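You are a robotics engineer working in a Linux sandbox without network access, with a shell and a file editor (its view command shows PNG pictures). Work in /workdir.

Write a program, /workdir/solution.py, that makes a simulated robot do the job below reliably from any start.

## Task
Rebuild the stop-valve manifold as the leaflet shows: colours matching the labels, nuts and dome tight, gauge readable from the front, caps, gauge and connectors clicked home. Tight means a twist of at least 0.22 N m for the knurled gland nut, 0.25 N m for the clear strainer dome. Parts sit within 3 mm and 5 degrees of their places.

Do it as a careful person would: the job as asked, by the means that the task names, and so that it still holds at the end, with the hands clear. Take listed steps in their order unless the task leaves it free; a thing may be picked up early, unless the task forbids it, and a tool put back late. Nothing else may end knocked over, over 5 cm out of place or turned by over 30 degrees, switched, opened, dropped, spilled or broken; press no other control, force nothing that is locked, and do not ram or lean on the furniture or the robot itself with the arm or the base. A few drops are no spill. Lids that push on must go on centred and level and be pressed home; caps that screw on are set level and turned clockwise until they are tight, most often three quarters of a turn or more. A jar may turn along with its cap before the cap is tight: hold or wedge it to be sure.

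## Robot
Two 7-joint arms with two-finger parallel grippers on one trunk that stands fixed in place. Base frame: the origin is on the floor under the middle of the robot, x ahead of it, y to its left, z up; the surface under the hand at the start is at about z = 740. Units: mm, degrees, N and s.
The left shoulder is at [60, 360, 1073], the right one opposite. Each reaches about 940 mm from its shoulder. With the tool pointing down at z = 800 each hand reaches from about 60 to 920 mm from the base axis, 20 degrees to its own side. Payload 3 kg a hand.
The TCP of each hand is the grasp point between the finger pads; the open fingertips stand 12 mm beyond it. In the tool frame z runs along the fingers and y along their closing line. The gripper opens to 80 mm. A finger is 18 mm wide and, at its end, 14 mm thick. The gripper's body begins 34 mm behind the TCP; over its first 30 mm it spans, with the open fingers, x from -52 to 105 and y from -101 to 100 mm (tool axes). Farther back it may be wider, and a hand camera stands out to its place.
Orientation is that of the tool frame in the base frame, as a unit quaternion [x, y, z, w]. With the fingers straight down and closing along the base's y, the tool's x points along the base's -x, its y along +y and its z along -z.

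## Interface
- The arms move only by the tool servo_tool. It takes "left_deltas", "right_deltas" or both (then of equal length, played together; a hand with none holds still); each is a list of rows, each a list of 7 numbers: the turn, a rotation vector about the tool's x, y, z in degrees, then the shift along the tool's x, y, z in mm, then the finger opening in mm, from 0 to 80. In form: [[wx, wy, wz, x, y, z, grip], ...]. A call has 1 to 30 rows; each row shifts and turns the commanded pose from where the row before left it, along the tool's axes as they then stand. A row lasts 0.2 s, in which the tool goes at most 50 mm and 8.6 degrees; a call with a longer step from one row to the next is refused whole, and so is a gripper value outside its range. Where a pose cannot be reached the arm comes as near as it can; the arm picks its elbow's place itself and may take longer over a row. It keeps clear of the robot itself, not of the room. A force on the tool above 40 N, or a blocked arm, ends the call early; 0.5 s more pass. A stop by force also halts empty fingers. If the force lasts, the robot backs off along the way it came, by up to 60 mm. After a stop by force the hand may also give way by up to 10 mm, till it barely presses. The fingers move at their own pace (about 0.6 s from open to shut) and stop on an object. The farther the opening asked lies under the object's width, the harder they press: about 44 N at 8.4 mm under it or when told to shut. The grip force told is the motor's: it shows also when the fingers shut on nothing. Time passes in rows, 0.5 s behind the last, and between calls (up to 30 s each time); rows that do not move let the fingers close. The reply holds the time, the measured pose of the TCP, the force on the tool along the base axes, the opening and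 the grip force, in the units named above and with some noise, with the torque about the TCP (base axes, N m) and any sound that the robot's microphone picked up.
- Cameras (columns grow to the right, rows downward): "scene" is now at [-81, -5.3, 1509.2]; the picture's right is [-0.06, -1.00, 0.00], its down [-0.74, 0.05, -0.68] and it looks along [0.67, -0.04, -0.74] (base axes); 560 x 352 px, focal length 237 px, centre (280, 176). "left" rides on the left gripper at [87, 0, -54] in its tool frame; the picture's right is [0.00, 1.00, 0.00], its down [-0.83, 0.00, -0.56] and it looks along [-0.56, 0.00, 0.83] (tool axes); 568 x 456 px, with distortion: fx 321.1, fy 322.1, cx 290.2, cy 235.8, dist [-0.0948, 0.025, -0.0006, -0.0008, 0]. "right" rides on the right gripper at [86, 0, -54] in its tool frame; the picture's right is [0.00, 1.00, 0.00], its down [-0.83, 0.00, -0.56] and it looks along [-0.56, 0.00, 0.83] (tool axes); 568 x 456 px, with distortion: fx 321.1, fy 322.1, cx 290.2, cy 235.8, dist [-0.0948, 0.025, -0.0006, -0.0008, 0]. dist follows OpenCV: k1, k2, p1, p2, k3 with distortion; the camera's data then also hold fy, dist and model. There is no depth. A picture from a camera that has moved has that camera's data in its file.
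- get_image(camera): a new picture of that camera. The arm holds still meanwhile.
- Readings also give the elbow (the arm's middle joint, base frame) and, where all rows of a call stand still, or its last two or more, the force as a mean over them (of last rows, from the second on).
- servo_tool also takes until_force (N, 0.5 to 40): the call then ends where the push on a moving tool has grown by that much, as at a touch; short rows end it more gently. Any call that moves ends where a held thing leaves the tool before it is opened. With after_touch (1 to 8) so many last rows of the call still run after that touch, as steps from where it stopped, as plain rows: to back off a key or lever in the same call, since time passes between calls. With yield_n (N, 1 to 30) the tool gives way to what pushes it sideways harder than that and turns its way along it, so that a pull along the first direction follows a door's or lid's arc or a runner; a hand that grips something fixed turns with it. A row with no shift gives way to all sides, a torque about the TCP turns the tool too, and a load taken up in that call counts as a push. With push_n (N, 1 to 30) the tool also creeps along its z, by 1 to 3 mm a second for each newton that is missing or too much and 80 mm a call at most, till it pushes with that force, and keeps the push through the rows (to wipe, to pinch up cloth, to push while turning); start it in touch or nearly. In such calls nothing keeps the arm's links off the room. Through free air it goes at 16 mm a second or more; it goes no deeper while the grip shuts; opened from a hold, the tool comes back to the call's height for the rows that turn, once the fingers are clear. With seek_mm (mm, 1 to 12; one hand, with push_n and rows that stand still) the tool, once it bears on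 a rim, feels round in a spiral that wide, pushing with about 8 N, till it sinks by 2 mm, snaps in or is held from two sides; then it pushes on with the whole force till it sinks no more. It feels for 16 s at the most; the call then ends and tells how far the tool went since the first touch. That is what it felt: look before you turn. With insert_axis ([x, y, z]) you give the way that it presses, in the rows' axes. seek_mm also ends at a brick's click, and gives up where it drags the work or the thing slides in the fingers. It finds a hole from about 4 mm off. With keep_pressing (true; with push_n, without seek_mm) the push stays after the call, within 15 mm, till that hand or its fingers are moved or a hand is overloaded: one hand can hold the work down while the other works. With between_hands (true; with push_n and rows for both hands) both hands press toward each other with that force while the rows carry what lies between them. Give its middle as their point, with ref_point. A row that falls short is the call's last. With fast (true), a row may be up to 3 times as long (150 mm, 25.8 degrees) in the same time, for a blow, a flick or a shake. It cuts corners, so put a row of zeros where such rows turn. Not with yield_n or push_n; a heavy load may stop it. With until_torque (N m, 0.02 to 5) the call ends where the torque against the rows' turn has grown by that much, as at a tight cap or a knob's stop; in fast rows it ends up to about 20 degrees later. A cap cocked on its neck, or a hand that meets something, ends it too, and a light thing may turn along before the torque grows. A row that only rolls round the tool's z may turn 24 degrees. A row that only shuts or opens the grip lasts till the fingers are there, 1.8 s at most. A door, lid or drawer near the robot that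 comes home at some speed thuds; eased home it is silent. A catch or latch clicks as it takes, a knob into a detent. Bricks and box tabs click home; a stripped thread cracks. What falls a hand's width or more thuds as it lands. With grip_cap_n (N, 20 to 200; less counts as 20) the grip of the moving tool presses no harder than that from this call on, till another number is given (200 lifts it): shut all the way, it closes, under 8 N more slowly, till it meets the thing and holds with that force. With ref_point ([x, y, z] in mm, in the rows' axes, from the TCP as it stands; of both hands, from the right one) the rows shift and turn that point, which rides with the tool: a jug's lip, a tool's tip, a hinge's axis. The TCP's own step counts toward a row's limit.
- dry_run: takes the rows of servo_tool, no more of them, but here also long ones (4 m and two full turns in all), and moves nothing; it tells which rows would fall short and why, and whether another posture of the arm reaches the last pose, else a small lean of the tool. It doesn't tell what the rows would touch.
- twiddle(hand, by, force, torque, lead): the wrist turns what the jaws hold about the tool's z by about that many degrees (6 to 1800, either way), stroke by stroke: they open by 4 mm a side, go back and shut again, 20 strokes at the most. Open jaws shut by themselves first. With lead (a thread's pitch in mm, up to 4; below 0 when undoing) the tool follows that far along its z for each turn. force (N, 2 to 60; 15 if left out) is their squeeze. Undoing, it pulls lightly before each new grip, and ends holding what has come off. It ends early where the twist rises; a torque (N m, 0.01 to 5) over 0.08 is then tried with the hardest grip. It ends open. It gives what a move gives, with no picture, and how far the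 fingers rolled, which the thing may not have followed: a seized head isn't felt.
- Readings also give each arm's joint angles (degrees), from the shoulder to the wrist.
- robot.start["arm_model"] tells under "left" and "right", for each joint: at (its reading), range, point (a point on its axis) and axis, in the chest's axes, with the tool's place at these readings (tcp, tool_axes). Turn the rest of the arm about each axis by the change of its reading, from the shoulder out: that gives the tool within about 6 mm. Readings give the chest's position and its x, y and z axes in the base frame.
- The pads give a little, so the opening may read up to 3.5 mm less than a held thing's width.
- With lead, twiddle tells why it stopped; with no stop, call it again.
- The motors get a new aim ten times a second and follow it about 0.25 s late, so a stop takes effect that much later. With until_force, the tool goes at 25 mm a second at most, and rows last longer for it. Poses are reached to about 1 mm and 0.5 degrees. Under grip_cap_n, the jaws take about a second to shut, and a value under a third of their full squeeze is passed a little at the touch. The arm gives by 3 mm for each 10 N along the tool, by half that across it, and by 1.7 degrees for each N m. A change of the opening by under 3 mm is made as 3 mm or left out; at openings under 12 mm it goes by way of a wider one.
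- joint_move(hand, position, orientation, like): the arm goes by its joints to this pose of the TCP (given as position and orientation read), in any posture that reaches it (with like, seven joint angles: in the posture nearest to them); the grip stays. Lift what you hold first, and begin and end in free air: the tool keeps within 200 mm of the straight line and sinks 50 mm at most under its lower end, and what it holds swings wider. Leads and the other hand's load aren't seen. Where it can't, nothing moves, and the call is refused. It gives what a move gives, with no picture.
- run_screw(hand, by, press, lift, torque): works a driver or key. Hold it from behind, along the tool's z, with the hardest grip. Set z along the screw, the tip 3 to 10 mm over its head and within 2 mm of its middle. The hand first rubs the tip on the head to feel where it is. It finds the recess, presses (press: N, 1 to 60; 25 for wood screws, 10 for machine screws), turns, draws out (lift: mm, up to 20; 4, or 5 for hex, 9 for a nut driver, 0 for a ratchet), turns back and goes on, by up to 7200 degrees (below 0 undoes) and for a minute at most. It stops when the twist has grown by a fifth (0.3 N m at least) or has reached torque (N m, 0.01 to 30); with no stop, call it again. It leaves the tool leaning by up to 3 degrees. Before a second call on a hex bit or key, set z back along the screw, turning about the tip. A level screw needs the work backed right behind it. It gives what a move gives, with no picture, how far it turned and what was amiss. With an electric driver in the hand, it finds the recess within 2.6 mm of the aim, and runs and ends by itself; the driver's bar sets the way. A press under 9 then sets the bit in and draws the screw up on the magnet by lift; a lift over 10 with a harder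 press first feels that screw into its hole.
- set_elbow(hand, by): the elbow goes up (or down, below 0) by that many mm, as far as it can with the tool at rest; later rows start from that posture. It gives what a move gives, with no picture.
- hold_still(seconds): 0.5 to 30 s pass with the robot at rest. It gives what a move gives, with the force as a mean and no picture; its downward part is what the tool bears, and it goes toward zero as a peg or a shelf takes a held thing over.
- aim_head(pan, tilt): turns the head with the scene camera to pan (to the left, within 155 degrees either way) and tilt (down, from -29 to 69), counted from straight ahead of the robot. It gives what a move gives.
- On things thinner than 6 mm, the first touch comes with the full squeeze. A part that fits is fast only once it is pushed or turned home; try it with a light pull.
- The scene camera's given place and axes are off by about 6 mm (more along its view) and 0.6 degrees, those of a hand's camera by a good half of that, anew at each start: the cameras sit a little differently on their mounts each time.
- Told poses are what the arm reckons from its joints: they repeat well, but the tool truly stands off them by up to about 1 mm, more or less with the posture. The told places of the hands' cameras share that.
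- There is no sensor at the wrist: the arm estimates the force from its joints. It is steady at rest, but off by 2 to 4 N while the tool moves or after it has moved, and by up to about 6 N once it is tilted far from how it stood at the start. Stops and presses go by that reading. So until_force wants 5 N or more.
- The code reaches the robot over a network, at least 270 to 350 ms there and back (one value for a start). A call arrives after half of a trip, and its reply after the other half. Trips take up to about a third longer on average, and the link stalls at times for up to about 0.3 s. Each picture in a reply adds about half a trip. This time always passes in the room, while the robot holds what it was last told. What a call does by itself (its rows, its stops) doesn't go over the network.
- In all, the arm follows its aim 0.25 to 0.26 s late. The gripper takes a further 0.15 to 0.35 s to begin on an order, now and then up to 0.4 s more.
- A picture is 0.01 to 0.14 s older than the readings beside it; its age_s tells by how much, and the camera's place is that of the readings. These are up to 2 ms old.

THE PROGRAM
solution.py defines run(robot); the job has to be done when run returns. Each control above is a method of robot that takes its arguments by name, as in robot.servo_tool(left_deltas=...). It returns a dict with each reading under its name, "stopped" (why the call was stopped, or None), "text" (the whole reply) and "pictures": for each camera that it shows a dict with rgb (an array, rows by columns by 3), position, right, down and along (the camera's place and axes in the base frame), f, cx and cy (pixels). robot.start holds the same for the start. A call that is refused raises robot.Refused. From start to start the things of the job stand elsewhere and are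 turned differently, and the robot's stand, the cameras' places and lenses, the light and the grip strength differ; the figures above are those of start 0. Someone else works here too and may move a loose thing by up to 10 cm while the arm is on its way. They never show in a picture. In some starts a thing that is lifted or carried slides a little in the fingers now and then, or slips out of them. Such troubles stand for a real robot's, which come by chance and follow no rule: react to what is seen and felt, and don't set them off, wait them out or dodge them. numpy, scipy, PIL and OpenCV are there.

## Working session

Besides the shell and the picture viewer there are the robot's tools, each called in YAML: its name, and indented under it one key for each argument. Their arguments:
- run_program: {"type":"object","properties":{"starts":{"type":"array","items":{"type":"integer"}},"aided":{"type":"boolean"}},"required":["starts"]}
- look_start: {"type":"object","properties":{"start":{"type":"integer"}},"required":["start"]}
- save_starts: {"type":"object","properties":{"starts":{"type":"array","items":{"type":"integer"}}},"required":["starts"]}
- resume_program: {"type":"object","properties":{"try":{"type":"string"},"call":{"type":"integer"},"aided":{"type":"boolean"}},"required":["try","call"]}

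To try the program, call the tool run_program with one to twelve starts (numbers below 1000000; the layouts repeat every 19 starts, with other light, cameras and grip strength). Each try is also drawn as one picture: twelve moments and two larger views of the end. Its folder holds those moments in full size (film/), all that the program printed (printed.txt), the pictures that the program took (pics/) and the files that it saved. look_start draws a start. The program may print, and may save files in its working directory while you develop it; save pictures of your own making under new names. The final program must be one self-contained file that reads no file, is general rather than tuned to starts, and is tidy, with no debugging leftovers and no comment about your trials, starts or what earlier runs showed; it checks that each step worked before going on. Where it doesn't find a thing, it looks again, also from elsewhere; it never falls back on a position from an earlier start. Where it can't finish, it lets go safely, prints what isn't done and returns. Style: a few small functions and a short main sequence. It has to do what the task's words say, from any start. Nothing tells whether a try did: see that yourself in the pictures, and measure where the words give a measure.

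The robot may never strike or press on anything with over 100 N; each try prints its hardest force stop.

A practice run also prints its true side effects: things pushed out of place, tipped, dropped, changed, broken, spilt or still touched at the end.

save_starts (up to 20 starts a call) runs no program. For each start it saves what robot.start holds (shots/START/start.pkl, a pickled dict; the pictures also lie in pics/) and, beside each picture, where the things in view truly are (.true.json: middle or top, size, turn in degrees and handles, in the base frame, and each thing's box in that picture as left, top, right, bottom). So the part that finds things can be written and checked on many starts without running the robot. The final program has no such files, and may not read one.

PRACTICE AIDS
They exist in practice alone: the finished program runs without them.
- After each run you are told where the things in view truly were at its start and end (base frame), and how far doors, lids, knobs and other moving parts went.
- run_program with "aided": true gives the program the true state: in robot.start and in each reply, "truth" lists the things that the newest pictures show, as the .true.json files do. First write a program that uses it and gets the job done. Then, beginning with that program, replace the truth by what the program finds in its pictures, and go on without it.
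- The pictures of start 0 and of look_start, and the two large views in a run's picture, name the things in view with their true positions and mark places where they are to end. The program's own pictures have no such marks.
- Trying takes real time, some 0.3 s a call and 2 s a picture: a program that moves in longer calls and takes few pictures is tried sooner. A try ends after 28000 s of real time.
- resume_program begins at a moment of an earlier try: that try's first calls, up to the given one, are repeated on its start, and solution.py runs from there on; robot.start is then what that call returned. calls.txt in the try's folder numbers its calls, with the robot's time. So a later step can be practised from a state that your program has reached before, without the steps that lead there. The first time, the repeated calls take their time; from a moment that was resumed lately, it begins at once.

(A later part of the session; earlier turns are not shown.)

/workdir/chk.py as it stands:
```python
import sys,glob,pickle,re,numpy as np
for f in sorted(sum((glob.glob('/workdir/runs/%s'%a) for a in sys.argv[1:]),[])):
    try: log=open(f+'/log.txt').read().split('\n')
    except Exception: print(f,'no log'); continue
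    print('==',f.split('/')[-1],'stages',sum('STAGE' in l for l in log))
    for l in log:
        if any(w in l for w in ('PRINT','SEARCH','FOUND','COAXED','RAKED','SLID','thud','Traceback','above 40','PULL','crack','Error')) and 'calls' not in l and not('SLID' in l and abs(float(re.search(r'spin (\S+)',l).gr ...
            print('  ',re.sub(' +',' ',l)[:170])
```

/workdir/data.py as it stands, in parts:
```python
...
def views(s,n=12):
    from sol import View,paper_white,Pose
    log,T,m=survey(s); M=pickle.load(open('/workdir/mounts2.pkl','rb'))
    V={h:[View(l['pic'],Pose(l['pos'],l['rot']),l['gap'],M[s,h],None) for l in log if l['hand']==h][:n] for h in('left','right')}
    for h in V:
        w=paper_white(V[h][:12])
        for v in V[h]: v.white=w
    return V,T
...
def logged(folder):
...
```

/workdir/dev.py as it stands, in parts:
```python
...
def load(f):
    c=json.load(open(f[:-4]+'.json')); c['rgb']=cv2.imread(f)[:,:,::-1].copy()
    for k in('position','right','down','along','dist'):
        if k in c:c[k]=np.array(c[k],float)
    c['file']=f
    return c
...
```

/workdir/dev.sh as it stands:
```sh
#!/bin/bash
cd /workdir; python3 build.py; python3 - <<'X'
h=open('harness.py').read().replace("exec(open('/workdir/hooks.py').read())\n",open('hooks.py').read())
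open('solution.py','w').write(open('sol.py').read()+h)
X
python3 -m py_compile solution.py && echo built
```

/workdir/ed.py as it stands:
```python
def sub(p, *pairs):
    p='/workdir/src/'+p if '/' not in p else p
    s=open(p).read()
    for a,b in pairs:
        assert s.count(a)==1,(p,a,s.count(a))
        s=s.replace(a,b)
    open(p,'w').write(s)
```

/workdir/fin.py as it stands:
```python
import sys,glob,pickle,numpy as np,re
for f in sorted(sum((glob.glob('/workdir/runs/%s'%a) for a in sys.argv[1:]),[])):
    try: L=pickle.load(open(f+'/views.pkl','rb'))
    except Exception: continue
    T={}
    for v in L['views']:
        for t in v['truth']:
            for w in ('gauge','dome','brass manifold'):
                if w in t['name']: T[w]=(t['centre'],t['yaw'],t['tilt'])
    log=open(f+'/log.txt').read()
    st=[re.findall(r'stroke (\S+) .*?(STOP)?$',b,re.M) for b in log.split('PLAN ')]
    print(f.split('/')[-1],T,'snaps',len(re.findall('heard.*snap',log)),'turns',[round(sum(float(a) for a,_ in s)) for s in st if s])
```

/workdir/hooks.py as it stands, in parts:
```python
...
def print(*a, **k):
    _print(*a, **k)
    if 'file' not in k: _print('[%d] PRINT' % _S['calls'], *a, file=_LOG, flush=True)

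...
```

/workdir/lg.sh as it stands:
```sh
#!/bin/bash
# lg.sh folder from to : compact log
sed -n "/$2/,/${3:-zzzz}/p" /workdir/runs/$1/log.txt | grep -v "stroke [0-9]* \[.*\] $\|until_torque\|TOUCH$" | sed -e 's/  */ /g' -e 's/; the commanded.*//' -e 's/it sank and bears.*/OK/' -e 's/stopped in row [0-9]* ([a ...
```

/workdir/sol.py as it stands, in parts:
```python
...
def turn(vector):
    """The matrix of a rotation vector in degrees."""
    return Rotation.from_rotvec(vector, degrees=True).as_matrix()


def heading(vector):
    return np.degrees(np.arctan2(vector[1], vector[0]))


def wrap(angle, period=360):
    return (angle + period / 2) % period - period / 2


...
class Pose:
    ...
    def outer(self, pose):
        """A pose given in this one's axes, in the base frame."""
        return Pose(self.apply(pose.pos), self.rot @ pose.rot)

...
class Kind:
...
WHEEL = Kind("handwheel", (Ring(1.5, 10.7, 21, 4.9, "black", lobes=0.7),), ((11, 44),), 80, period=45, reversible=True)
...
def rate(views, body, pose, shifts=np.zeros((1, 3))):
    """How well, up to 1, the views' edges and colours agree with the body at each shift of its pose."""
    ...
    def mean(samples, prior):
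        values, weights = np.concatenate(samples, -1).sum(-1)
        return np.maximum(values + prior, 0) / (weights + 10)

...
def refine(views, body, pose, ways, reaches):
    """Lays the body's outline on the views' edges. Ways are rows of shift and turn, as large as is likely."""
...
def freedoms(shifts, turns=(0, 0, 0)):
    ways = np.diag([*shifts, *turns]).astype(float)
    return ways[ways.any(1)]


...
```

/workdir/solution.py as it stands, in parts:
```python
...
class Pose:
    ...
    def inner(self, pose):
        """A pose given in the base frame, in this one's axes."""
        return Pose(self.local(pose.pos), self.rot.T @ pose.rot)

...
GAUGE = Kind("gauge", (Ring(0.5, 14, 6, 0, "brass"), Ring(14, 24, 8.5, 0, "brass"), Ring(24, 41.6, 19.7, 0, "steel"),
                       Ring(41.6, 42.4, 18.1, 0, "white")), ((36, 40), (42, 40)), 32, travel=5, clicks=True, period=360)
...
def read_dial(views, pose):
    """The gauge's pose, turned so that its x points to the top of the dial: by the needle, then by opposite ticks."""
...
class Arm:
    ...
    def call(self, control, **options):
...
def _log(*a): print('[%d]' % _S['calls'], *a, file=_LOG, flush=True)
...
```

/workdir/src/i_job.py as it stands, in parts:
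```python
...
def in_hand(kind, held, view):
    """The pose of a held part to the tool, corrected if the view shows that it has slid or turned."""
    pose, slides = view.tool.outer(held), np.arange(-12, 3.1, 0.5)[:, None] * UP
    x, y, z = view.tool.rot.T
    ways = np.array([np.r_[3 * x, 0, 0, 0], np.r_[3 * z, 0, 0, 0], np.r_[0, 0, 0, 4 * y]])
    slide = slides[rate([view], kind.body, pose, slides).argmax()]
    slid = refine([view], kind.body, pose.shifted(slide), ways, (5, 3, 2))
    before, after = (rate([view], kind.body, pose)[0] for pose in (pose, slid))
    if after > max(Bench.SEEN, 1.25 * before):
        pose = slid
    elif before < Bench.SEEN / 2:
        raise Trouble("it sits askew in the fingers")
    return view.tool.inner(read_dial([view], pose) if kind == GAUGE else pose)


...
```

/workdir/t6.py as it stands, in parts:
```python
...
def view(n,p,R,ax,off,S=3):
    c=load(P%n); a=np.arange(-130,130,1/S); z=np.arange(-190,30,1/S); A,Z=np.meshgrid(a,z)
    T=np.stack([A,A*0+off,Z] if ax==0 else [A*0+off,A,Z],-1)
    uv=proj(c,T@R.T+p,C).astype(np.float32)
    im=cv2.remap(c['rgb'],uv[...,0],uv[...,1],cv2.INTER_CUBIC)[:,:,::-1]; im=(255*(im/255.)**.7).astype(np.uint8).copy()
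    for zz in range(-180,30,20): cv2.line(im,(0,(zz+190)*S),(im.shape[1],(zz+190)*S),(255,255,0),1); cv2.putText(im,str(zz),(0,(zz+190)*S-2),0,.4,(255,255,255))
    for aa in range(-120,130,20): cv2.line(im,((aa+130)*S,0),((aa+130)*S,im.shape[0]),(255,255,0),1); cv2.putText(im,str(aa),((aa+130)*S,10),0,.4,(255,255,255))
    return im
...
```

run_program:
  starts: [209,210,211,212,213,214]
  aided: true

```text
start 209: the program ran to its end; ended at 1227 s after 608 calls; force stops 0; side effects: none; picture: runs/059_start209/film.png
truly, at the start (base frame, mm): red valve cartridge middle [514.0, -95.0, 767.0], turned -82.0 degrees; black handwheel middle [500.0, -278.0, 746.0], turned 137.0 degrees; blue valve cartridge middle [854.0, 127.0, 767.0], turned -119.0 degrees; black handwheel middle [665.0, -189.0, 746.0], turned -126.0 degrees; green valve cartridge middle [468.0, -3.0, 767.0], turned 99.0 degrees; black handwheel middle [460.0, -71.0, 746.0], turned -93.0 degrees; orange sealing ring middle [818.0, -240.0, 744.0], turned 17.0 degrees; gauze strainer middle [949.0, 304.0, 768.0], turned -41.0 degrees; knurled gland nut middle [514.0, 197.0, 747.0], turned -106.0 degrees; red index cap middle [574.0, 63.0, 747.0], turned -85.0 degrees; white hose connector middle [798.0, 48.0, 771.0], turned -90.0 degrees; knurled gland nut middle [574.0, 289.0, 747.0], turned -91.0 degrees; blue index cap middle [576.0, -41.0, 747.0], turned -85.0 degrees; white hose connector middle [798.0, -2.0, 771.0], turned -90.0 degrees; knurled gland nut middle [633.0, 290.0, 747.0], turned -81.0 degrees; green index cap middle [511.0, 74.0, 747.0], turned -108.0 degrees
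truly, at the end (base frame, mm): black handwheel middle [699.0, -93.0, 826.0], turned -135.0 degrees; black handwheel middle [699.0, -26.0, 826.0], turned -135.0 degrees; green valve cartridge middle [698.0, -93.0, 813.0], turned 84.0 degrees; black handwheel middle [699.0, 40.0, 826.0], turned -90.0 degrees; gauze strainer middle [699.0, 169.0, 814.0], turned 124.0 degrees; knurled gland nut middle [699.0, 39.0, 803.0], turned -142.0 degrees; white hose connector middle [641.0, 39.0, 789.0], turned -90.0 degrees; knurled gland nut middle [699.0, -27.0, 803.0], turned 169.0 degrees; blue index cap middle [699.0, -27.0, 839.0], turned -54.0 degrees; white hose connector middle [640.0, -93.0, 789.0], turned -45.0 degrees; knurled gland nut middle [698.0, -93.0, 803.0], turned 156.0 degrees; green index cap middle [698.0, -93.0, 839.0], turned -123.0 degrees; white hose connector middle [641.0, -27.0, 789.0], turned -60.0 degrees; clear strainer dome middle [699.0, 169.0, 821.0], turned -27.0 degrees; pressure gauge middle [699.0, 102.0, 793.0], turned -90.0 degrees; parsley seedling middle [555.0, 547.0, 787.0], turned -90.0 degrees
handwheel: it is not where it was seen
calls 608 clock 1227.3 real 873

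start 210: the program ran to its end; ended at 1281 s after 614 calls; force stops 0; side effects: none; picture: runs/059_start210/film.png
truly, at the start (base frame, mm): red valve cartridge middle [482.0, -28.0, 767.0], turned 58.0 degrees; black handwheel middle [534.0, -224.0, 746.0], turned -142.0 degrees; blue valve cartridge middle [691.0, 175.0, 767.0], turned 93.0 degrees; black handwheel middle [725.0, -342.0, 746.0], turned -175.0 degrees; green valve cartridge middle [847.0, -6.0, 767.0], turned 22.0 degrees; black handwheel middle [448.0, -91.0, 746.0], turned 34.0 degrees; orange sealing ring middle [819.0, -322.0, 744.0], turned -91.0 degrees; gauze strainer middle [446.0, 126.0, 768.0], turned 11.0 degrees; knurled gland nut middle [521.0, 192.0, 747.0], turned -71.0 degrees; red index cap middle [521.0, -110.0, 747.0], turned -112.0 degrees; white hose connector middle [785.0, -35.0, 771.0], turned -90.0 degrees; knurled gland nut middle [616.0, 177.0, 747.0], turned -73.0 degrees; blue index cap middle [574.0, -166.0, 747.0], turned -102.0 degrees; white hose connector middle [785.0, -85.0, 771.0], turned -90.0 degrees; knurled gland nut middle [751.0, 199.0, 747.0], turned -96.0 degrees; green index cap middle [544.0, -1.0, 747.0], turned -92.0 degrees
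truly, at the end (base frame, mm): red valve cartridge middle [700.0, -63.0, 813.0], turned 43.0 degrees; black handwheel middle [700.0, -63.0, 826.0], turned -135.0 degrees; blue valve cartridge middle [699.0, -129.0, 813.0], turned 93.0 degrees; black handwheel middle [699.0, -195.0, 826.0], turned -46.0 degrees; green valve cartridge middle [699.0, -195.0, 813.0], turned -158.0 degrees; black handwheel middle [700.0, -129.0, 826.0], turned 45.0 degrees; orange sealing ring middle [700.0, 67.0, 790.0], turned -29.0 degrees; gauze strainer middle [700.0, 67.0, 814.0], turned 12.0 degrees; knurled gland nut middle [699.0, -63.0, 803.0], turned -134.0 degrees; red index cap middle [700.0, -63.0, 839.0], turned -97.0 degrees; white hose connector middle [641.0, -63.0, 789.0], turned -59.0 degrees; knurled gland nut middle [699.0, -129.0, 803.0], turned -159.0 degrees; blue index cap middle [699.0, -129.0, 839.0], turned -87.0 degrees; white hose connector middle [641.0, -129.0, 789.0], turned -105.0 degrees; knurled gland nut middle [699.0, -195.0, 803.0], turned -106.0 degrees; green index cap middle [699.0, -195.0, 839.0], turned -104.0 degrees
calls 614 clock 1280.8 real 937

start 211: the program ran to its end; ended at 1219 s after 578 calls; force stops 0; side effects: none; picture: runs/059_start211/film.png
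truly, at the start (base frame, mm): red valve cartridge middle [430.0, 124.0, 767.0], turned 92.0 degrees; black handwheel middle [490.0, -233.0, 746.0], turned 172.0 degrees; blue valve cartridge middle [791.0, 33.0, 767.0], turned -171.0 degrees; black handwheel middle [356.0, -227.0, 746.0], turned -38.0 degrees; green valve cartridge middle [797.0, 207.0, 767.0], turned 108.0 degrees; black handwheel middle [657.0, -356.0, 746.0], turned -87.0 degrees; orange sealing ring middle [737.0, -323.0, 744.0], turned -85.0 degrees; gauze strainer middle [470.0, -94.0, 768.0], turned 111.0 degrees; knurled gland nut middle [479.0, 154.0, 747.0], turned -97.0 degrees; red index cap middle [521.0, -63.0, 747.0], turned 106.0 degrees; white hose connector middle [735.0, -65.0, 771.0], turned -90.0 degrees; knurled gland nut middle [579.0, 177.0, 747.0], turned -94.0 degrees; blue index cap middle [482.0, -155.0, 747.0], turned -123.0 degrees; white hose connector middle [735.0, -115.0, 771.0], turned -90.0 degrees; knurled gland nut middle [659.0, 156.0, 747.0], turned -95.0 degrees; green index cap middle [506.0, 64.0, 747.0], turned 105.0 degrees
truly, at the end (base frame, mm): black handwheel middle [651.0, -128.0, 826.0], turned 134.0 degrees; blue valve cartridge middle [651.0, -128.0, 813.0], turned 174.0 degrees; black handwheel middle [651.0, -62.0, 826.0], turned -8.0 degrees; green valve cartridge middle [651.0, -195.0, 813.0], turned 77.0 degrees; black handwheel middle [651.0, -195.0, 826.0], turned -91.0 degrees; orange sealing ring middle [651.0, 67.0, 790.0], turned -93.0 degrees; gauze strainer middle [651.0, 67.0, 814.0], turned 127.0 degrees; knurled gland nut middle [651.0, -62.0, 803.0], turned -119.0 degrees; red index cap middle [651.0, -62.0, 839.0],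 turned 106.0 degrees; white hose connector middle [592.0, -63.0, 789.0], turned -120.0 degrees; knurled gland nut middle [651.0, -128.0, 803.0], turned -178.0 degrees; blue index cap middle [651.0, -128.0, 839.0], turned -167.0 degrees; white hose connector middle [593.0, -129.0, 789.0], turned 105.0 degrees; knurled gland nut middle [651.0, -194.0, 803.0], turned -146.0 degrees; green index cap middle [651.0, -195.0, 839.0], turned 78.0 degrees; white hose connector middle [593.0, -194.0, 789.0], turned 165.0 degrees
calls 578 clock 1218.9 real 878

start 212: the program ran to its end; ended at 1188 s after 575 calls; force stops 0; side effects: none; picture: runs/059_start212/film.png
truly, at the start (base frame, mm): red valve cartridge middle [698.0, 168.0, 767.0], turned 93.0 degrees; black handwheel middle [550.0, -253.0, 746.0], turned -175.0 degrees; blue valve cartridge middle [450.0, 173.0, 767.0], turned 6.0 degrees; black handwheel middle [616.0, -325.0, 746.0], turned -80.0 degrees; green valve cartridge middle [494.0, -75.0, 767.0], turned 48.0 degrees; black handwheel middle [688.0, -306.0, 746.0], turned -90.0 degrees; orange sealing ring middle [780.0, -340.0, 744.0], turned -76.0 degrees; gauze strainer middle [505.0, -33.0, 768.0], turned -92.0 degrees; knurled gland nut middle [571.0, 182.0, 747.0], turned -86.0 degrees; red index cap middle [560.0, -73.0, 747.0], turned -97.0 degrees; white hose connector middle [846.0, -54.0, 771.0], turned -90.0 degrees; knurled gland nut middle [512.0, 68.0, 747.0], turned -81.0 degrees; blue index cap middle [525.0, 10.0, 747.0], turned -106.0 degrees; white hose connector middle [846.0, -104.0, 771.0], turned -90.0 degrees; knurled gland nut middle [751.0, 161.0, 747.0], turned 30.0 degrees; green index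 cap middle [565.0, 15.0, 747.0], turned -73.0 degrees
truly, at the end (base frame, mm): black handwheel middle [701.0, -62.0, 826.0], turned 180.0 degrees; blue valve cartridge middle [700.0, -128.0, 813.0], turned -39.0 degrees; black handwheel middle [701.0, -128.0, 826.0], turned -44.0 degrees; green valve cartridge middle [701.0, -194.0, 813.0], turned 21.0 degrees; black handwheel middle [701.0, -194.0, 826.0], turned 0.0 degrees; orange sealing ring middle [701.0, 69.0, 790.0], turned -29.0 degrees; gauze strainer middle [701.0, 68.0, 814.0], turned -75.0 degrees; knurled gland nut middle [700.0, -62.0, 803.0], turned -124.0 degrees; red index cap middle [701.0, -62.0, 839.0], turned -71.0 degrees; white hose connector middle [642.0, -194.0, 789.0], turned -104.0 degrees; knurled gland nut middle [700.0, -128.0, 803.0], turned -151.0 degrees; blue index cap middle [700.0, -128.0, 839.0], turned -135.0 degrees; white hose connector middle [643.0, -128.0, 789.0], turned -90.0 degrees; knurled gland nut middle [700.0, -194.0, 803.0], turned 77.0 degrees; green index cap middle [701.0, -194.0, 839.0], turned -57.0 degrees; white hose connector middle [643.0, -62.0, 789.0], turned -88.0 degrees
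calls 575 clock 1187.4 real 840

start 213: the program ran to its end; ended at 1278 s after 605 calls; force stops 0; side effects: none; picture: runs/059_start213/film.png
truly, at the start (base frame, mm): red valve cartridge middle [732.0, 178.0, 767.0], turned 145.0 degrees; black handwheel middle [426.0, -186.0, 746.0], turned 178.0 degrees; blue valve cartridge middle [467.0, -33.0, 767.0], turned 35.0 degrees; black handwheel middle [613.0, -335.0, 746.0], turned 53.0 degrees; green valve cartridge middle [807.0, 123.0, 767.0], turned 156.0 degrees; black handwheel middle [501.0, -204.0, 746.0], turned 76.0 degrees; orange sealing ring middle [725.0, -351.0, 744.0], turned 83.0 degrees; gauze strainer middle [506.0, 61.0, 768.0], turned 23.0 degrees; knurled gland nut middle [510.0, 157.0, 747.0], turned -93.0 degrees; white hose connector middle [750.0, -48.0, 771.0], turned -89.0 degrees; knurled gland nut middle [601.0, 163.0, 747.0], turned -77.0 degrees; blue index cap middle [527.0, -56.0, 747.0], turned -92.0 degrees; white hose connector middle [751.0, -98.0, 771.0], turned -89.0 degrees; knurled gland nut middle [674.0, 161.0, 747.0], turned -74.0 degrees; green index cap middle [518.0, 2.0, 747.0], turned -56.0 degrees; white hose connector middle [751.0, -148.0, 771.0], turned -89.0 degrees
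truly, at the end (base frame, mm): black handwheel middle [650.0, -127.0, 826.0], turned -135.0 degrees; blue valve cartridge middle [650.0, -127.0, 813.0], turned 5.0 degrees; black handwheel middle [650.0, -193.0, 826.0], turned 135.0 degrees; green valve cartridge middle [650.0, -193.0, 813.0], turned 156.0 degrees; black handwheel middle [649.0, -61.0, 826.0], turned 91.0 degrees; orange sealing ring middle [649.0, 69.0, 790.0], turned 98.0 degrees; gauze strainer middle [649.0, 69.0, 814.0], turned 9.0 degrees; knurled gland nut middle [649.0, -61.0, 803.0], turned -114.0 degrees; red index cap middle [649.0, -61.0, 839.0], turned -105.0 degrees; white hose connector middle [591.0, -61.0, 789.0], turned -167.0 degrees; knurled gland nut middle [649.0, -127.0, 803.0], turned -95.0 degrees; blue index cap middle [650.0, -127.0, 839.0], turned -121.0 degrees; white hose connector middle [591.0, -127.0, 789.0], turned 136.0 degrees; knurled gland nut middle [650.0, -193.0, 803.0], turned -129.0 degrees; green index cap middle [650.0, -193.0, 839.0], turned -100.0 degrees; white hose connector middle [592.0, -193.0, 789.0], turned -13.0 degrees
handwheel: it is not where it was seen
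calls 605 clock 1278.0 real 867

start 214: the program ran to its end; ended at 1224 s after 585 calls; force stops 0; side effects: none; picture: runs/059_start214/film.png
truly, at the start (base frame, mm): red valve cartridge middle [716.0, -359.0, 767.0], turned 178.0 degrees; black handwheel middle [415.0, -231.0, 746.0], turned -88.0 degrees; blue valve cartridge middle [752.0, 195.0, 767.0], turned -8.0 degrees; black handwheel middle [647.0, -288.0, 746.0], turned -9.0 degrees; green valve cartridge middle [474.0, 9.0, 767.0], turned 71.0 degrees; black handwheel middle [486.0, -219.0, 746.0], turned -164.0 degrees; orange sealing ring middle [754.0, -274.0, 744.0], turned 89.0 degrees; gauze strainer middle [473.0, 73.0, 768.0], turned -53.0 degrees; knurled gland nut middle [535.0, 186.0, 747.0], turned -99.0 degrees; red index cap middle [494.0, -64.0, 747.0], turned -76.0 degrees; white hose connector middle [731.0, -25.0, 771.0], turned -90.0 degrees; knurled gland nut middle [603.0, 170.0, 747.0], turned -87.0 degrees; blue index cap middle [504.0, -126.0, 747.0], turned 179.0 degrees; white hose connector middle [732.0, -75.0, 771.0], turned -90.0 degrees; knurled gland nut middle [667.0, 173.0, 747.0], turned -88.0 degrees; green index cap middle [522.0, 5.0, 747.0], turned -86.0 degrees
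truly, at the end (base frame, mm): red valve cartridge middle [650.0, -61.0, 813.0], turned -93.0 degrees; black handwheel middle [650.0, -127.0, 826.0], turned -82.0 degrees; black handwheel middle [650.0, -193.0, 826.0], turned -45.0 degrees; black handwheel middle [651.0, -61.0, 826.0], turned 180.0 degrees; orange sealing ring middle [650.0, 69.0, 790.0], turned 30.0 degrees; gauze strainer middle [650.0, 69.0, 814.0], turned -68.0 degrees; knurled gland nut middle [650.0, -127.0, 803.0], turned 161.0 degrees; red index cap middle [650.0, -61.0, 839.0], turned -60.0 degrees; white hose connector middle [592.0, -62.0, 789.0], turned -120.0 degrees; knurled gland nut middle [650.0, -61.0, 803.0], turned -82.0 degrees; blue index cap middle [650.0, -127.0, 839.0], turned 179.0 degrees; white hose connector middle [592.0, -126.0, 789.0], turned -90.0 degrees; knurled gland nut middle [650.0, -193.0, 803.0], turned -111.0 degrees; green index cap middle [650.0, -193.0, 839.0], turned -55.0 degrees; white hose connector middle [593.0, -193.0, 789.0], turned 120.0 degrees; clear strainer dome middle [650.0, 69.0, 821.0], turned 171.0 degrees
calls 585 clock 1224.2 real 910
```

```bash
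cd /workdir; python3 chk.py '059_*' | cut -c1-150; python3 fin.py '059_*' | sed 's/{.*}//'
```

```text
== 059_start209 stages 2
   [266] PRINT handwheel: it is not where it was seen
   [266] SEARCH handwheel [ 501.1 -278.6 744. ]
   [280] FOUND [ 453.6 -304.2 744.8] lean 0 err [-0.4 -0.2 -1.2] #63
== 059_start210 stages 3
   [113] SEARCH green cartridge [ 701.5 -194.2 814.2]
   [124] FOUND [ 701.5 -194.3 810.7] lean 0 err [ 0.5 -0.3 -2.3] #46
   [405] inhand #97 r 0.11 SLID [-0.4 0. -0.8] [ 0.6 -0. ] spin -0 r 0.25
   [541] inhand #125 r 0.11 SLID [-2.2 0. 0.1] [0.8 0. ] spin -0 r 0.34
== 059_start211 stages 1
   [67] inhand #28 r 0.30 SLID [ 0.9 -0. 0.3] [ 0.6 -0. ] spin -0 r 0.45
== 059_start212 stages 1
== 059_start213 stages 1
   [283] PRINT handwheel: it is not where it was seen
   [283] SEARCH handwheel [ 426.7 -185.4 745.1]
   [301] FOUND [386.1 -98.9 744.4] lean 0 err [ 0.1 0.1 -1.6] #66
== 059_start214 stages 1
   [107] inhand #40 r 0.25 SLID [ 1.5 -0. 0.5] [ 1. -0.] spin -0 r 0.48
   [535] inhand #120 r 0.30 SLID [ 0.8 -0. -1.1] [ 1.5 -0. ] spin 0 r 0.39
   [578] inhand #130 r 0.09 SLID [0.5 0. 2.5] [ 1.4 -0. ] spin 0 r 0.22
059_start209  snaps 7 turns [1131, 1118, 1129, 1108]
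059_start210  snaps 7 turns [1125, 1120, 1117, 1099]
059_start211  snaps 7 turns [1117, 1122, 1127, 1097]
059_start212  snaps 7 turns [1120, 1158, 1116, 1119]
059_start213  snaps 7 turns [1139, 1119, 1118, 1101]
059_start214  snaps 7 turns [1114, 1108, 1114, 1102]
```

```bash
cd /workdir && cat > t59.py <<'X'
import pickle,numpy as np,sys
for s,y in (('059_start211',-62),('059_start214',-127)):
    L=pickle.load(open('/workdir/runs/%s/views.pkl'%s,'rb')); last=None; out=[]
    for v in L['views']:
        for t in v['truth']:
            if 'handwheel' in t['name'] and abs(t['centre'][0]-650)<8 and abs(t['centre'][1]-y)<8:
                x=(float(t['centre'][2]),t['yaw'])
                if x!=last: out.append((v['call'],v['tag'],x)); last=x
    print(s,out)
X
python3 t59.py; ./lg.sh 059_start211 "PLAN handwheel (0, 0)" "PLAN handwheel (0, -66" | cut -c1-150;  ./lg.sh 059_start211 "PLAN.* cap (0, 0)" "PLAN.* cap (0, -66" | grep -v seen | cut -c1-150; ./lg.sh 059_start214 "PLAN handwheel (0, -66)" "PLAN handwheel (0, -132" | cut -c1-150; ./lg.sh 059_start214 "PLAN.* cap (0, -66)" "PLAN.* cap (0, -132" | grep -v seen| cut -c1-150;  ./lg.sh 059_start210 "PLAN green cart" "PLAN gland" | grep -v seen| cut -c1-150
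```

```text
059_start211 [(275, 'handwheel', (915.0, -8.0)), (277, 'handwheel', (874.0, -8.0)), (283, 'handwheel', (826.0, -8.0))]
059_start214 [(313, 'handwheel', (916.0, -82.0)), (315, 'handwheel', (873.0, -83.0)), (321, 'handwheel', (826.0, -83.0)), (500, 'gauge', (826.0, -82.0))]
[263] PLAN handwheel (0, 0) [ 356.5 -227.2 738.6] lean 0 left yaw -60 tilt 0 h 11 c2 t=550 cpu 1s J3 [-11, 50]
[267] seen #57 [ 356.3 -227.4 738.6] lean 0 spin 7 rate 0.44 last 0.44 err [ 0.3 -0.4 -2.1]
[269] seen #58 [ 356.4 -227.4 739.3] lean 0 spin 6 rate 0.45 last 0.40 err [ 0.4 -0.4 -1.3]
[271] seen #59 [ 356.1 -226.9 740.1] lean 0 spin 7 rate 0.44 last 0.37 err [ 0.1 0.1 -0.5]
[272] held [ 0.4 0. 14.3] [0. 0.] gap 43.0
[277] inhand #61 r 0.43 
[277] port [650.7 -62.7 740.2] moved [-0.3 -0.5 0. ] yaw -0.13 rate 0.33
[280] sink 6 short 0.6 side [ 0.4 -0. ] yaw -23 tilt -0.3
[283] port [650.8 -62.4 740.2] moved [0.1 0.3 0. ] yaw -0.17 rate 0.43
[283] INSPECT #62 handwheel rise 0.0 rate 0.50 [False, False] err [-0.2 0.6 -0.5] 
[283] PLAN handwheel (0, -66) [ 490.5 -233.8 738.9] lean 0 left yaw -30 tilt 0 h 11 c2 t=596 cpu 1s J3 [19, 39]
[325] PLAN red cap (0, 0) [519.9 -63.2 740. ] lean 0 right yaw 30 tilt 0 h 12 c3 t=683 cpu 0s J3 [-3, 51]
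[333] held [ 0.4 0. 15.7] [0. 0.] gap 17.7
[338] inhand #79 r 0.32 
[338] port [650.8 -62.1 740.2] moved [-0.3 0.4 0.4] yaw 0.21 rate 0.55
[341] sink 6 short 0.1 side [ 0.4 -0. ] yaw 30 tilt 0.0
[342] sink 28 short -2.1 side [0.5 0.4] yaw 30 tilt 0.1
[344] PLAN blue cap (0, -66) [ 482.3 -155.3 739.3] lean 0 right yaw 60 tilt 0 h 12 c4 t=720 cpu 1s J3 [-3, 41]
[302] PLAN handwheel (0, -66) [ 414.8 -230.4 739.4] lean 0 left yaw -45 tilt 0 h 11 c2 t=633 cpu 1s J3 [-11, 0]
[305] seen #66 [ 414.1 -229.8 739.4] lean 0 spin 2 rate 0.46 last 0.46 err [-0.9 1.2 -1.3]
[307] seen #67 [ 414.6 -230.3 738.7] lean 0 spin 2 rate 0.49 last 0.43 err [-0.4 0.7 -2. ]
[309] seen #68 [ 414.4 -230.1 739.1] lean 0 spin 2 rate 0.45 last 0.35 err [-0.6 0.9 -1.5]
[310] held [ 0.5 0. 14.4] [-0.1 0. ] gap 43.0
[315] inhand #70 r 0.49 
[315] port [ 649.8 -127.9 739.3] moved [-0.2 -0.2 -0.3] yaw -0.09 rate 0.42
[318] sink 6 short 0.4 side [ 0.1 -0.6] yaw -47 tilt 0.3
[321] port [ 649.6 -127.8 739.3] moved [-0.2 0.1 0. ] yaw -0.22 rate 0.45
[321] INSPECT #71 handwheel rise 0.0 rate 0.51 [False, False] err [-1.4 1.2 -1.4] 
[321] PLAN handwheel (0, -132) [ 647.1 -286.9 739.5] lean 0 right yaw 75 tilt 0 h 11 c2 t=671 cpu 0s J3 [-10, 0]
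[363] PLAN blue cap (0, -66) [ 503.4 -125.7 738.9] lean 0 right yaw 15 tilt 0 h 12 c3 t=759 cpu 0s J3 [-12, -9]
[373] held [ 0.9 0. 14.2] [0.1 0. ] gap 17.6
[378] inhand #87 r 0.26 
[378] port [ 650.3 -126.8 740.3] moved [0.7 1. 1.2] yaw 0.09 rate 0.61
[381] sink 6 short 5.6 side [-0. 0.1] yaw 15 tilt -0.1
[383] {'push_n': 10, 'seek_mm': 4} [ 650.4 -127.2 847.9] F [1.8 0.5 1.6] gap 17.6 went: [-1.0, -0.4, -4.7] | : OK
[384] sink 28 short -1.7 side [0.4 0.4] yaw 16 tilt 2.0
[386] PLAN green cap (0, -132) [520.7 5.4 740.3] lean 0 right yaw -15 tilt 0 h 12 c3 t=811 cpu 0s J3 [-38, 17]
[93] PLAN green cartridge (0, -132) [845.7 -7.2 742.2] lean 0 right yaw 195 tilt -25 h 46 c9 t=173 cpu 1s J3 [9, -2]
[102] held [-18.8 0. 44.8] [25. 0.] gap 8.9
[107] inhand #40 r 0.27 
[107] port [ 701.4 -194.5 741. ] moved [ 0.7 -0.6 0.9] yaw -0.16 rate 0.44
[110] sink 6 short 0.4 side [0.1 0.3] yaw 15 tilt -25.1
[113] port [ 701.4 -194.6 741. ] moved [ 0. -0.1 0. ] yaw -0.05 rate 0.45
[113] INSPECT #41 green cartridge rise 2.5 rate 0.27 [False, False] err [ 0.4 -0.6 0.8] 
[113] SEARCH green cartridge [ 701.5 -194.2 814.2]
[124] port [ 701.5 -194.3 740.4] moved [ 0. 0.2 -0.6] yaw 0.01 rate 0.44
[124] INSPECT #46 green cartridge rise -2.5 rate 0.31 [False, False] err [ 0.5 -0.3 0.2] 
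[124] FOUND [ 701.5 -194.3 810.7] lean 0 err [ 0.5 -0.3 -2.3] #46
[124] truth [([701.0, -62.0, 813.0], 0), ([701.0, -128.0, 813.0], 0), ([701.0, -194.0, 813.0], 0)]
[124] PLAN gland nut (0, 0) [520.8 191.4 739.6] lean 0 right yaw 75 tilt 0 h 13 c3 t=239 cpu 1s J3 [-17, 30]
```

```bash
cd /workdir && cat > t60.py <<'X'
from data import *; from sol import *
import glob
rows=[]
for f in sorted(glob.glob('runs/05[689]_start*')):
    L,get=logged(f[5:])
    for e in L['events']:
        if e.get('kind')!='handwheel' or e['what']!='inhand': continue
        v=get(e['views'][0]); p=v.tool.outer(Pose(*e['pose']))
        t=[t for t in v.truth if 'handwheel' in t['name'] and norm(t['centre']-p.pos)<15]
        if not t: continue
        err=lambda q: wrap(heading(q.rot[:,0])-t[0]['yaw'],45)
        a=refine([v],WHEEL.body,p,freedoms((2,2,0),(0,0,10)),(3,2,1.5))
        spins=[Pose(p.pos,p.rot@turn([0,0,s])) for s in range(-20,21,4)]
        b=max(spins,key=lambda q:rate([v],WHEEL.body,q)[0]); c=refine([v],WHEEL.body,b,freedoms((2,2,0),(0,0,10)),(3,2,1.5))
        rows.append([err(p),err(a),err(b),err(c),wrap(heading(v.tool.rot[:,0])-t[0]['yaw'],45)])
rows=np.array(rows); np.set_printoptions(precision=1,suppress=True)
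print(len(rows),np.abs(rows).mean(0),np.abs(rows).max(0)); print(rows[np.abs(rows[:,:4]).max(1)>3.5])
X
python3 t60.py
```

```text
54 [ 0.6  0.4  1.4  0.5 11.1] [ 8.1  1.2  9.1  1.2 22.1]
[[ -0.2   0.4   3.8   0.7   9.8]
 [ -0.3  -0.7   3.7  -0.4  -5.7]
 [  0.3  -0.2   4.3  -0.  -12. ]
 [  0.4   0.7  -3.6   0.3  10.6]
 [  0.3   0.3  -3.7   0.1  10.6]
 [ -0.1   0.    3.9   0.2  12.4]
 [ -1.1  -0.5  -9.1  -1.1  12.4]
 [  0.   -0.1  -4.   -0.2  -4.1]
 [  8.1   0.2   4.1   0.  -14.4]
 [ -0.1   0.5   3.9   0.7 -10.2]
 [ -7.1  -0.2   0.9   0.2  -8.8]]
```

```bash
cd /workdir && python3 - <<'X'
from ed import sub
sub('i_job.py',
('''    return view.tool.inner(read_dial([view], pose) if kind == GAUGE else pose)
''','''    if kind == WHEEL:
        pose = Pose(pose.pos, refine([view], kind.body, pose, freedoms((2, 2, 0), (0, 0, 10)), (3, 2, 1.5)).rot)
    return view.tool.inner(read_dial([view], pose) if kind == GAUGE else pose)
'''))
X
cat > drops.py <<'X'

# ---- practice only: let go of some parts on the way, to exercise the recovery
import os as _os
_RNG = np.random.default_rng(int.from_bytes(_os.urandom(4), 'little')); _DROP = dict(left=None, seen=set())
_P = dict(cartridge=.3, nut=.2, handwheel=.2, cap=.3, ring=.4, strainer=.6, dome=.6, gauge=.6, connector=.35)
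_travel0, _servo0 = Arm.travel, Arm.servo
def _travel(arm, goal, space):
    _DROP['left'] = None
    if arm.load and id(arm.load) not in _DROP['seen']:
        _DROP['seen'].add(id(arm.load))
        if _RNG.random() < _P[arm.load.kind.name.split()[-1]]:
            _DROP['left'] = 2 + int(_RNG.random() * (4 + 0.8 * norm((goal - arm.station)[:2]) / 25))
    try: return _travel0(arm, goal, space)
    finally: _DROP['left'] = None
def _servo(arm, rows, **options):
    k = _DROP['left']
    if k is None or not arm.load or k >= len(rows):
        if k is not None: _DROP['left'] -= len(rows)
        return _servo0(arm, rows, **options)
    _DROP['left'] = None; wide = min(80, arm.gap + 8)
    arm.call('servo_tool', **{arm.hand + '_deltas': [[*map(float, r), wide if i >= k - 2 else 0] for i, r in enumerate(rows[:k + 2])] + [[0] * 6 + [wide]] * 2})
    _log('PRINT LET GO', arm.load.kind.name)
    return _servo0(arm, [arm.STILL])
Arm.travel, Arm.servo = _travel, _servo
X
./dev.sh; cat drops.py >> solution.py; python3 -m py_compile solution.py
```

```text
built
```

run_program:
  starts: [215,216,217,219,220]
  aided: true

```text
start 215: the program ran to its end; ended at 3366 s after 1268 calls; force stops 0; side effects: none; picture: runs/060_start215/film.png
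truly, at the start (base frame, mm): red valve cartridge middle [919.0, 285.0, 767.0], turned -143.0 degrees; black handwheel middle [658.0, -227.0, 746.0], turned 101.0 degrees; blue valve cartridge middle [444.0, 112.0, 767.0], turned -140.0 degrees; black handwheel middle [524.0, -239.0, 746.0], turned 126.0 degrees; green valve cartridge middle [848.0, -116.0, 767.0], turned 105.0 degrees; black handwheel middle [498.0, -33.0, 746.0], turned -93.0 degrees; orange sealing ring middle [795.0, -220.0, 744.0], turned -177.0 degrees; gauze strainer middle [852.0, 213.0, 768.0], turned 141.0 degrees; knurled gland nut middle [510.0, 257.0, 747.0], turned -107.0 degrees; red index cap middle [571.0, 139.0, 747.0], turned -107.0 degrees; white hose connector middle [789.0, 71.0, 771.0], turned -90.0 degrees; knurled gland nut middle [604.0, 279.0, 747.0], turned -69.0 degrees; blue index cap middle [561.0, -44.0, 747.0], turned -97.0 degrees; white hose connector middle [789.0, 21.0, 771.0], turned -90.0 degrees; knurled gland nut middle [717.0, 293.0, 747.0], turned -113.0 degrees; green index cap middle [513.0, 110.0, 747.0], turned -76.0 degrees
truly, at the end (base frame, mm): black handwheel middle [700.0, -28.0, 826.0], turned 134.0 degrees; blue valve cartridge middle [700.0, -27.0, 813.0], turned -161.0 degrees; black handwheel middle [701.0, -93.0, 826.0], turned 180.0 degrees; green valve cartridge middle [700.0, -93.0, 813.0], turned 120.0 degrees; black handwheel middle [700.0, 39.0, 826.0], turned -93.0 degrees; orange sealing ring middle [700.0, 169.0, 790.0], turned -126.0 degrees; gauze strainer middle [750.0, 219.0, 753.0], turned -180.0 degrees; knurled gland nut middle [700.0, -93.0, 803.0], turned -102.0 degrees; white hose connector middle [643.0, 39.0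, 789.0], turned -55.0 degrees; knurled gland nut middle [700.0, 39.0, 803.0], turned -60.0 degrees; white hose connector middle [642.0, -93.0, 789.0], turned -75.0 degrees; knurled gland nut middle [700.0, -27.0, 803.0], turned -148.0 degrees; green index cap middle [700.0, -93.0, 839.0], turned 52.0 degrees; white hose connector middle [642.0, -27.0, 789.0], turned -90.0 degrees; clear strainer dome middle [851.0, 302.0, 767.0], turned -110.0 degrees; pressure gauge middle [700.0, 102.0, 793.0], turned -91.0 degrees
red cartridge: the fingers missed it
gland nut: it slipped out of the fingers
handwheel: it slipped out of the fingers
red cap: it slipped out of the fingers
blue cap: it slipped out of the fingers
blue cap: it does not go into its port
blue cap: it does not go into its port
blue cap: it does not go into its port
blue cap: it does not go into its port
blue cap: it does not go into its port
blue cap: it does not go into its port
blue cap: it does not go into its port
blue cap: it does not go into its port
blue cap: it does not go into its port
blue cap: it does not go into its port
blue cap: it does not go into its port
blue cap: it does not go into its port
blue cap: it slipped out of the fingers
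Not done: blue cap
green cap: it slipped out of the fingers
strainer: it slipped out of the fingers
strainer: none is seen where a hand can take it
strainer: none is seen where a hand can take it
strainer: none is seen where a hand can take it
Not done: strainer
Not done: dome
gauge: it slipped out of the fingers
connector: it slipped out of the fingers
calls 1268 clock 3366.3 real 2507

start 216: the program ran to its end; ended at 1412 s after 679 calls; force stops 0; side effects: none; picture: runs/060_start216/film.png
truly, at the start (base frame, mm): red valve cartridge middle [802.0, 31.0, 767.0], turned -143.0 degrees; black handwheel middle [583.0, -192.0, 746.0], turned 0.0 degrees; blue valve cartridge middle [425.0, 293.0, 767.0], turned -147.0 degrees; black handwheel middle [454.0, 79.0, 746.0], turned 97.0 degrees; green valve cartridge middle [359.0, 155.0, 767.0], turned 46.0 degrees; black handwheel middle [674.0, -230.0, 746.0], turned -82.0 degrees; orange sealing ring middle [799.0, -191.0, 744.0], turned 1.0 degrees; gauze strainer middle [397.0, 211.0, 768.0], turned -140.0 degrees; knurled gland nut middle [483.0, 171.0, 747.0], turned -99.0 degrees; red index cap middle [507.0, 11.0, 747.0], turned -69.0 degrees; white hose connector middle [737.0, 53.0, 771.0], turned -88.0 degrees; knurled gland nut middle [550.0, 300.0, 747.0], turned 18.0 degrees; blue index cap middle [522.0, -75.0, 747.0], turned 54.0 degrees; white hose connector middle [739.0, 3.0, 771.0], turned -88.0 degrees; knurled gland nut middle [729.0, 272.0, 747.0], turned -86.0 degrees; green index cap middle [522.0, 51.0, 747.0], turned -105.0 degrees
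truly, at the end (base frame, mm): black handwheel middle [648.0, -94.0, 826.0], turned -1.0 degrees; black handwheel middle [649.0, 38.0, 826.0], turned 90.0 degrees; green valve cartridge middle [647.0, -94.0, 813.0], turned 15.0 degrees; black handwheel middle [648.0, -27.0, 826.0], turned -45.0 degrees; knurled gland nut middle [649.0, 38.0, 803.0], turned -118.0 degrees; red index cap middle [649.0, 39.0, 839.0], turned -41.0 degrees; white hose connector middle [591.0, 39.0, 789.0], turned -117.0 degrees; knurled gland nut middle [648.0, -28.0, 803.0], turned -79.0 degrees; blue index cap middle [648.0, -28.0, 839.0], turned 57.0 degrees; white hose connector middle [590.0, -27.0, 789.0], turned 123.0 degrees; knurled gland nut middle [648.0, -94.0, 803.0], turned -65.0 degrees; green index cap middle [647.0, -94.0, 839.0], turned -75.0 degrees; white hose connector middle [590.0, -94.0, 789.0], turned -12.0 degrees; clear strainer dome middle [650.0, 168.0, 821.0], turned -165.0 degrees; pressure gauge middle [649.0, 101.0, 793.0], turned -91.0 degrees; brass spacer collar middle [553.0, -555.0, 745.0], turned -90.0 degrees
gland nut: it slipped out of the fingers
handwheel: it slipped out of the fingers
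dome: it slipped out of the fingers
connector: it slipped out of the fingers
calls 679 clock 1411.7 real 920

start 217: the program ran to its end; ended at 2034 s after 1044 calls; force stops 0; side effects: none; picture: runs/060_start217/film.png
truly, at the start (base frame, mm): red valve cartridge middle [745.0, 156.0, 767.0], turned 175.0 degrees; black handwheel middle [521.0, -256.0, 746.0], turned 15.0 degrees; blue valve cartridge middle [940.0, 176.0, 767.0], turned -68.0 degrees; black handwheel middle [561.0, -343.0, 746.0], turned -35.0 degrees; green valve cartridge middle [848.0, 1.0, 767.0], turned 9.0 degrees; black handwheel middle [639.0, -375.0, 746.0], turned -105.0 degrees; orange sealing ring middle [789.0, -365.0, 744.0], turned -69.0 degrees; gauze strainer middle [806.0, 129.0, 768.0], turned -81.0 degrees; knurled gland nut middle [552.0, 92.0, 747.0], turned -118.0 degrees; red index cap middle [541.0, -5.0, 747.0], turned -9.0 degrees; white hose connector middle [793.0, -93.0, 771.0], turned -92.0 degrees; knurled gland nut middle [652.0, 144.0, 747.0], turned -80.0 degrees; blue index cap middle [511.0, -55.0, 747.0], turned -78.0 degrees; white hose connector middle [791.0, -143.0, 771.0], turned -92.0 degrees; knurled gland nut middle [712.0, 109.0, 747.0], turned -97.0 degrees; green index cap middle [521.0, -105.0, 747.0], turned -17.0 degrees
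truly, at the end (base frame, mm): red valve cartridge middle [763.0, 58.0, 750.0], turned -172.0 degrees; black handwheel middle [701.0, -178.0, 826.0], turned -44.0 degrees; black handwheel middle [701.0, -244.0, 826.0], turned -90.0 degrees; black handwheel middle [639.0, -375.0, 746.0], turned -105.0 degrees; orange sealing ring middle [701.0, 17.0, 790.0], turned -92.0 degrees; gauze strainer middle [702.0, 17.0, 814.0], turned 30.0 degrees; knurled gland nut middle [701.0, -179.0, 803.0], turned -114.0 degrees; white hose connector middle [754.0, -5.0, 752.0], turned -164.0 degrees; knurled gland nut middle [701.0, -245.0, 803.0], turned 140.0 degrees; blue index cap middle [701.0, -179.0, 839.0], turned 176.0 degrees; white hose connector middle [643.0, -112.0, 789.0], turned -1.0 degrees; knurled gland nut middle [712.0, 109.0, 747.0], turned -97.0 degrees; green index cap middle [701.0, -245.0, 839.0], turned -77.0 degrees; white hose connector middle [644.0, -178.0, 789.0], turned -107.0 degrees; clear strainer dome middle [952.0, 132.0, 767.0], turned -94.0 degrees; pressure gauge middle [701.0, -50.0, 793.0], turned -91.0 degrees
red cartridge: it slipped out of the fingers
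red cartridge: none is seen where a hand can take it
red cartridge: none is seen where a hand can take it
red cartridge: none is seen where a hand can take it
Not done: red cartridge
Not done: gland nut
gland nut: it slipped out of the fingers
Not done: handwheel
handwheel: it slipped out of the fingers
Not done: red cap
strainer: it slipped out of the fingers
dome: it slipped out of the fingers
dome: it is not where it was seen
dome: none is seen where a hand can take it
dome: none is seen where a hand can take it
Not done: dome
connector: it slipped out of the fingers
connector: none is seen where a hand can take it
Not done: connector
calls 1044 clock 2034.1 real 1213

start 219: the program ran to its end; ended at 1294 s after 635 calls; force stops 0; side effects: none; picture: runs/060_start219/film.png
truly, at the start (base frame, mm): red valve cartridge middle [844.0, -141.0, 767.0], turned 1.0 degrees; black handwheel middle [541.0, -421.0, 746.0], turned -75.0 degrees; blue valve cartridge middle [849.0, 3.0, 767.0], turned -37.0 degrees; black handwheel middle [508.0, -325.0, 746.0], turned -75.0 degrees; green valve cartridge middle [844.0, -48.0, 767.0], turned 51.0 degrees; black handwheel middle [468.0, -172.0, 746.0], turned 73.0 degrees; orange sealing ring middle [638.0, -352.0, 744.0], turned -99.0 degrees; gauze strainer middle [586.0, 132.0, 768.0], turned 110.0 degrees; knurled gland nut middle [480.0, 31.0, 747.0], turned 17.0 degrees; red index cap middle [557.0, -115.0, 747.0], turned 86.0 degrees; white hose connector middle [788.0, -102.0, 771.0], turned -90.0 degrees; knurled gland nut middle [651.0, 116.0, 747.0], turned -70.0 degrees; blue index cap middle [567.0, -203.0, 747.0], turned -66.0 degrees; white hose connector middle [788.0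, -152.0, 771.0], turned -90.0 degrees; knurled gland nut middle [736.0, 126.0, 747.0], turned -64.0 degrees; green index cap middle [553.0, 2.0, 747.0], turned -73.0 degrees
truly, at the end (base frame, mm): red valve cartridge middle [700.0, -112.0, 813.0], turned 1.0 degrees; black handwheel middle [702.0, -178.0, 826.0], turned -1.0 degrees; blue valve cartridge middle [701.0, -178.0, 813.0], turned 126.0 degrees; black handwheel middle [701.0, -112.0, 826.0], turned -1.0 degrees; green valve cartridge middle [878.0, -134.0, 750.0], turned -2.0 degrees; black handwheel middle [468.0, -172.0, 746.0], turned 73.0 degrees; orange sealing ring middle [702.0, 18.0, 790.0], turned -69.0 degrees; gauze strainer middle [701.0, 18.0, 814.0], turned 109.0 degrees; knurled gland nut middle [701.0, -178.0, 803.0], turned 59.0 degrees; red index cap middle [700.0, -112.0, 839.0], turned 145.0 degrees; white hose connector middle [643.0, -112.0, 789.0], turned -119.0 degrees; knurled gland nut middle [701.0, -112.0, 803.0], turned -5.0 degrees; blue index cap middle [701.0, -178.0, 839.0], turned -18.0 degrees; white hose connector middle [643.0, -244.0, 789.0], turned 32.0 degrees; knurled gland nut middle [736.0, 126.0, 747.0], turned -64.0 degrees; white hose connector middle [643.0, -178.0, 789.0], turned 165.0 degrees
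green cartridge: it slipped out of the fingers
green cartridge: none is seen where a hand can take it
green cartridge: none is seen where a hand can take it
green cartridge: none is seen where a hand can take it
Not done: green cartridge
gland nut: it slipped out of the fingers
Not done: gland nut
Not done: handwheel
Not done: green cap
strainer: it slipped out of the fingers
connector: it slipped out of the fingers
connector: it slipped out of the fingers
calls 635 clock 1293.9 real 851

start 220: the program ran to its end; ended at 2879 s after 1301 calls; force stops 0; side effects: none; picture: runs/060_start220/film.png
truly, at the start (base frame, mm): red valve cartridge middle [804.0, 58.0, 767.0], turned 80.0 degrees; black handwheel middle [448.0, -165.0, 746.0], turned -49.0 degrees; blue valve cartridge middle [443.0, 121.0, 767.0], turned 128.0 degrees; black handwheel middle [446.0, -235.0, 746.0], turned 1.0 degrees; green valve cartridge middle [715.0, 155.0, 767.0], turned -37.0 degrees; black handwheel middle [607.0, -377.0, 746.0], turned -95.0 degrees; orange sealing ring middle [686.0, -348.0, 744.0], turned -83.0 degrees; gauze strainer middle [440.0, 47.0, 768.0], turned 21.0 degrees; knurled gland nut middle [543.0, 142.0, 747.0], turned -17.0 degrees; red index cap middle [513.0, -122.0, 747.0], turned -96.0 degrees; white hose connector middle [736.0, -93.0, 771.0], turned -90.0 degrees; knurled gland nut middle [602.0, 125.0, 747.0], turned -90.0 degrees; blue index cap middle [505.0, -199.0, 747.0], turned -83.0 degrees; white hose connector middle [735.0, -143.0, 771.0], turned -90.0 degrees; knurled gland nut middle [664.0, 131.0, 747.0], turned -88.0 degrees; green index cap middle [470.0, -54.0, 747.0], turned -90.0 degrees
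truly, at the end (base frame, mm): red valve cartridge middle [650.0, -109.0, 813.0], turned 50.0 degrees; black handwheel middle [650.0, -175.0, 826.0], turned -45.0 degrees; blue valve cartridge middle [650.0, -176.0, 813.0], turned 31.0 degrees; black handwheel middle [649.0, -242.0, 826.0], turned 0.0 degrees; black handwheel middle [651.0, -110.0, 826.0], turned -4.0 degrees; orange sealing ring middle [650.0, 20.0, 790.0], turned -108.0 degrees; gauze strainer middle [650.0, 20.0, 814.0], turned 45.0 degrees; knurled gland nut middle [650.0, -176.0, 803.0], turned -12.0 degrees; red index cap middle [650.0, -109.0, 839.0], turned -110.0 degrees; white hose connector middle [592.0, -110.0, 789.0], turned -90.0 degrees; knurled gland nut middle [650.0, -110.0, 803.0], turned -108.0 degrees; blue index cap middle [650.0, -176.0, 839.0], turned 39.0 degrees; white hose connector middle [592.0, -176.0, 789.0], turned -89.0 degrees; knurled gland nut middle [650.0, -242.0, 803.0], turned -169.0 degrees; green index cap middle [650.0, -242.0, 839.0], turned -135.0 degrees; white hose connector middle [592.0, -242.0, 789.0], turned -15.0 degrees
blue cartridge: it slipped out of the fingers
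blue cartridge: it slipped out of the fingers
green cartridge: it slipped out of the fingers
green cartridge: it slipped out of the fingers
handwheel: it slipped out of the fingers
handwheel: it slipped out of the fingers
strainer: it is not where it was seen
gauge: it slipped out of the fingers
gauge: it slipped out of the fingers
calls 1301 clock 2879.2 real 1622
```

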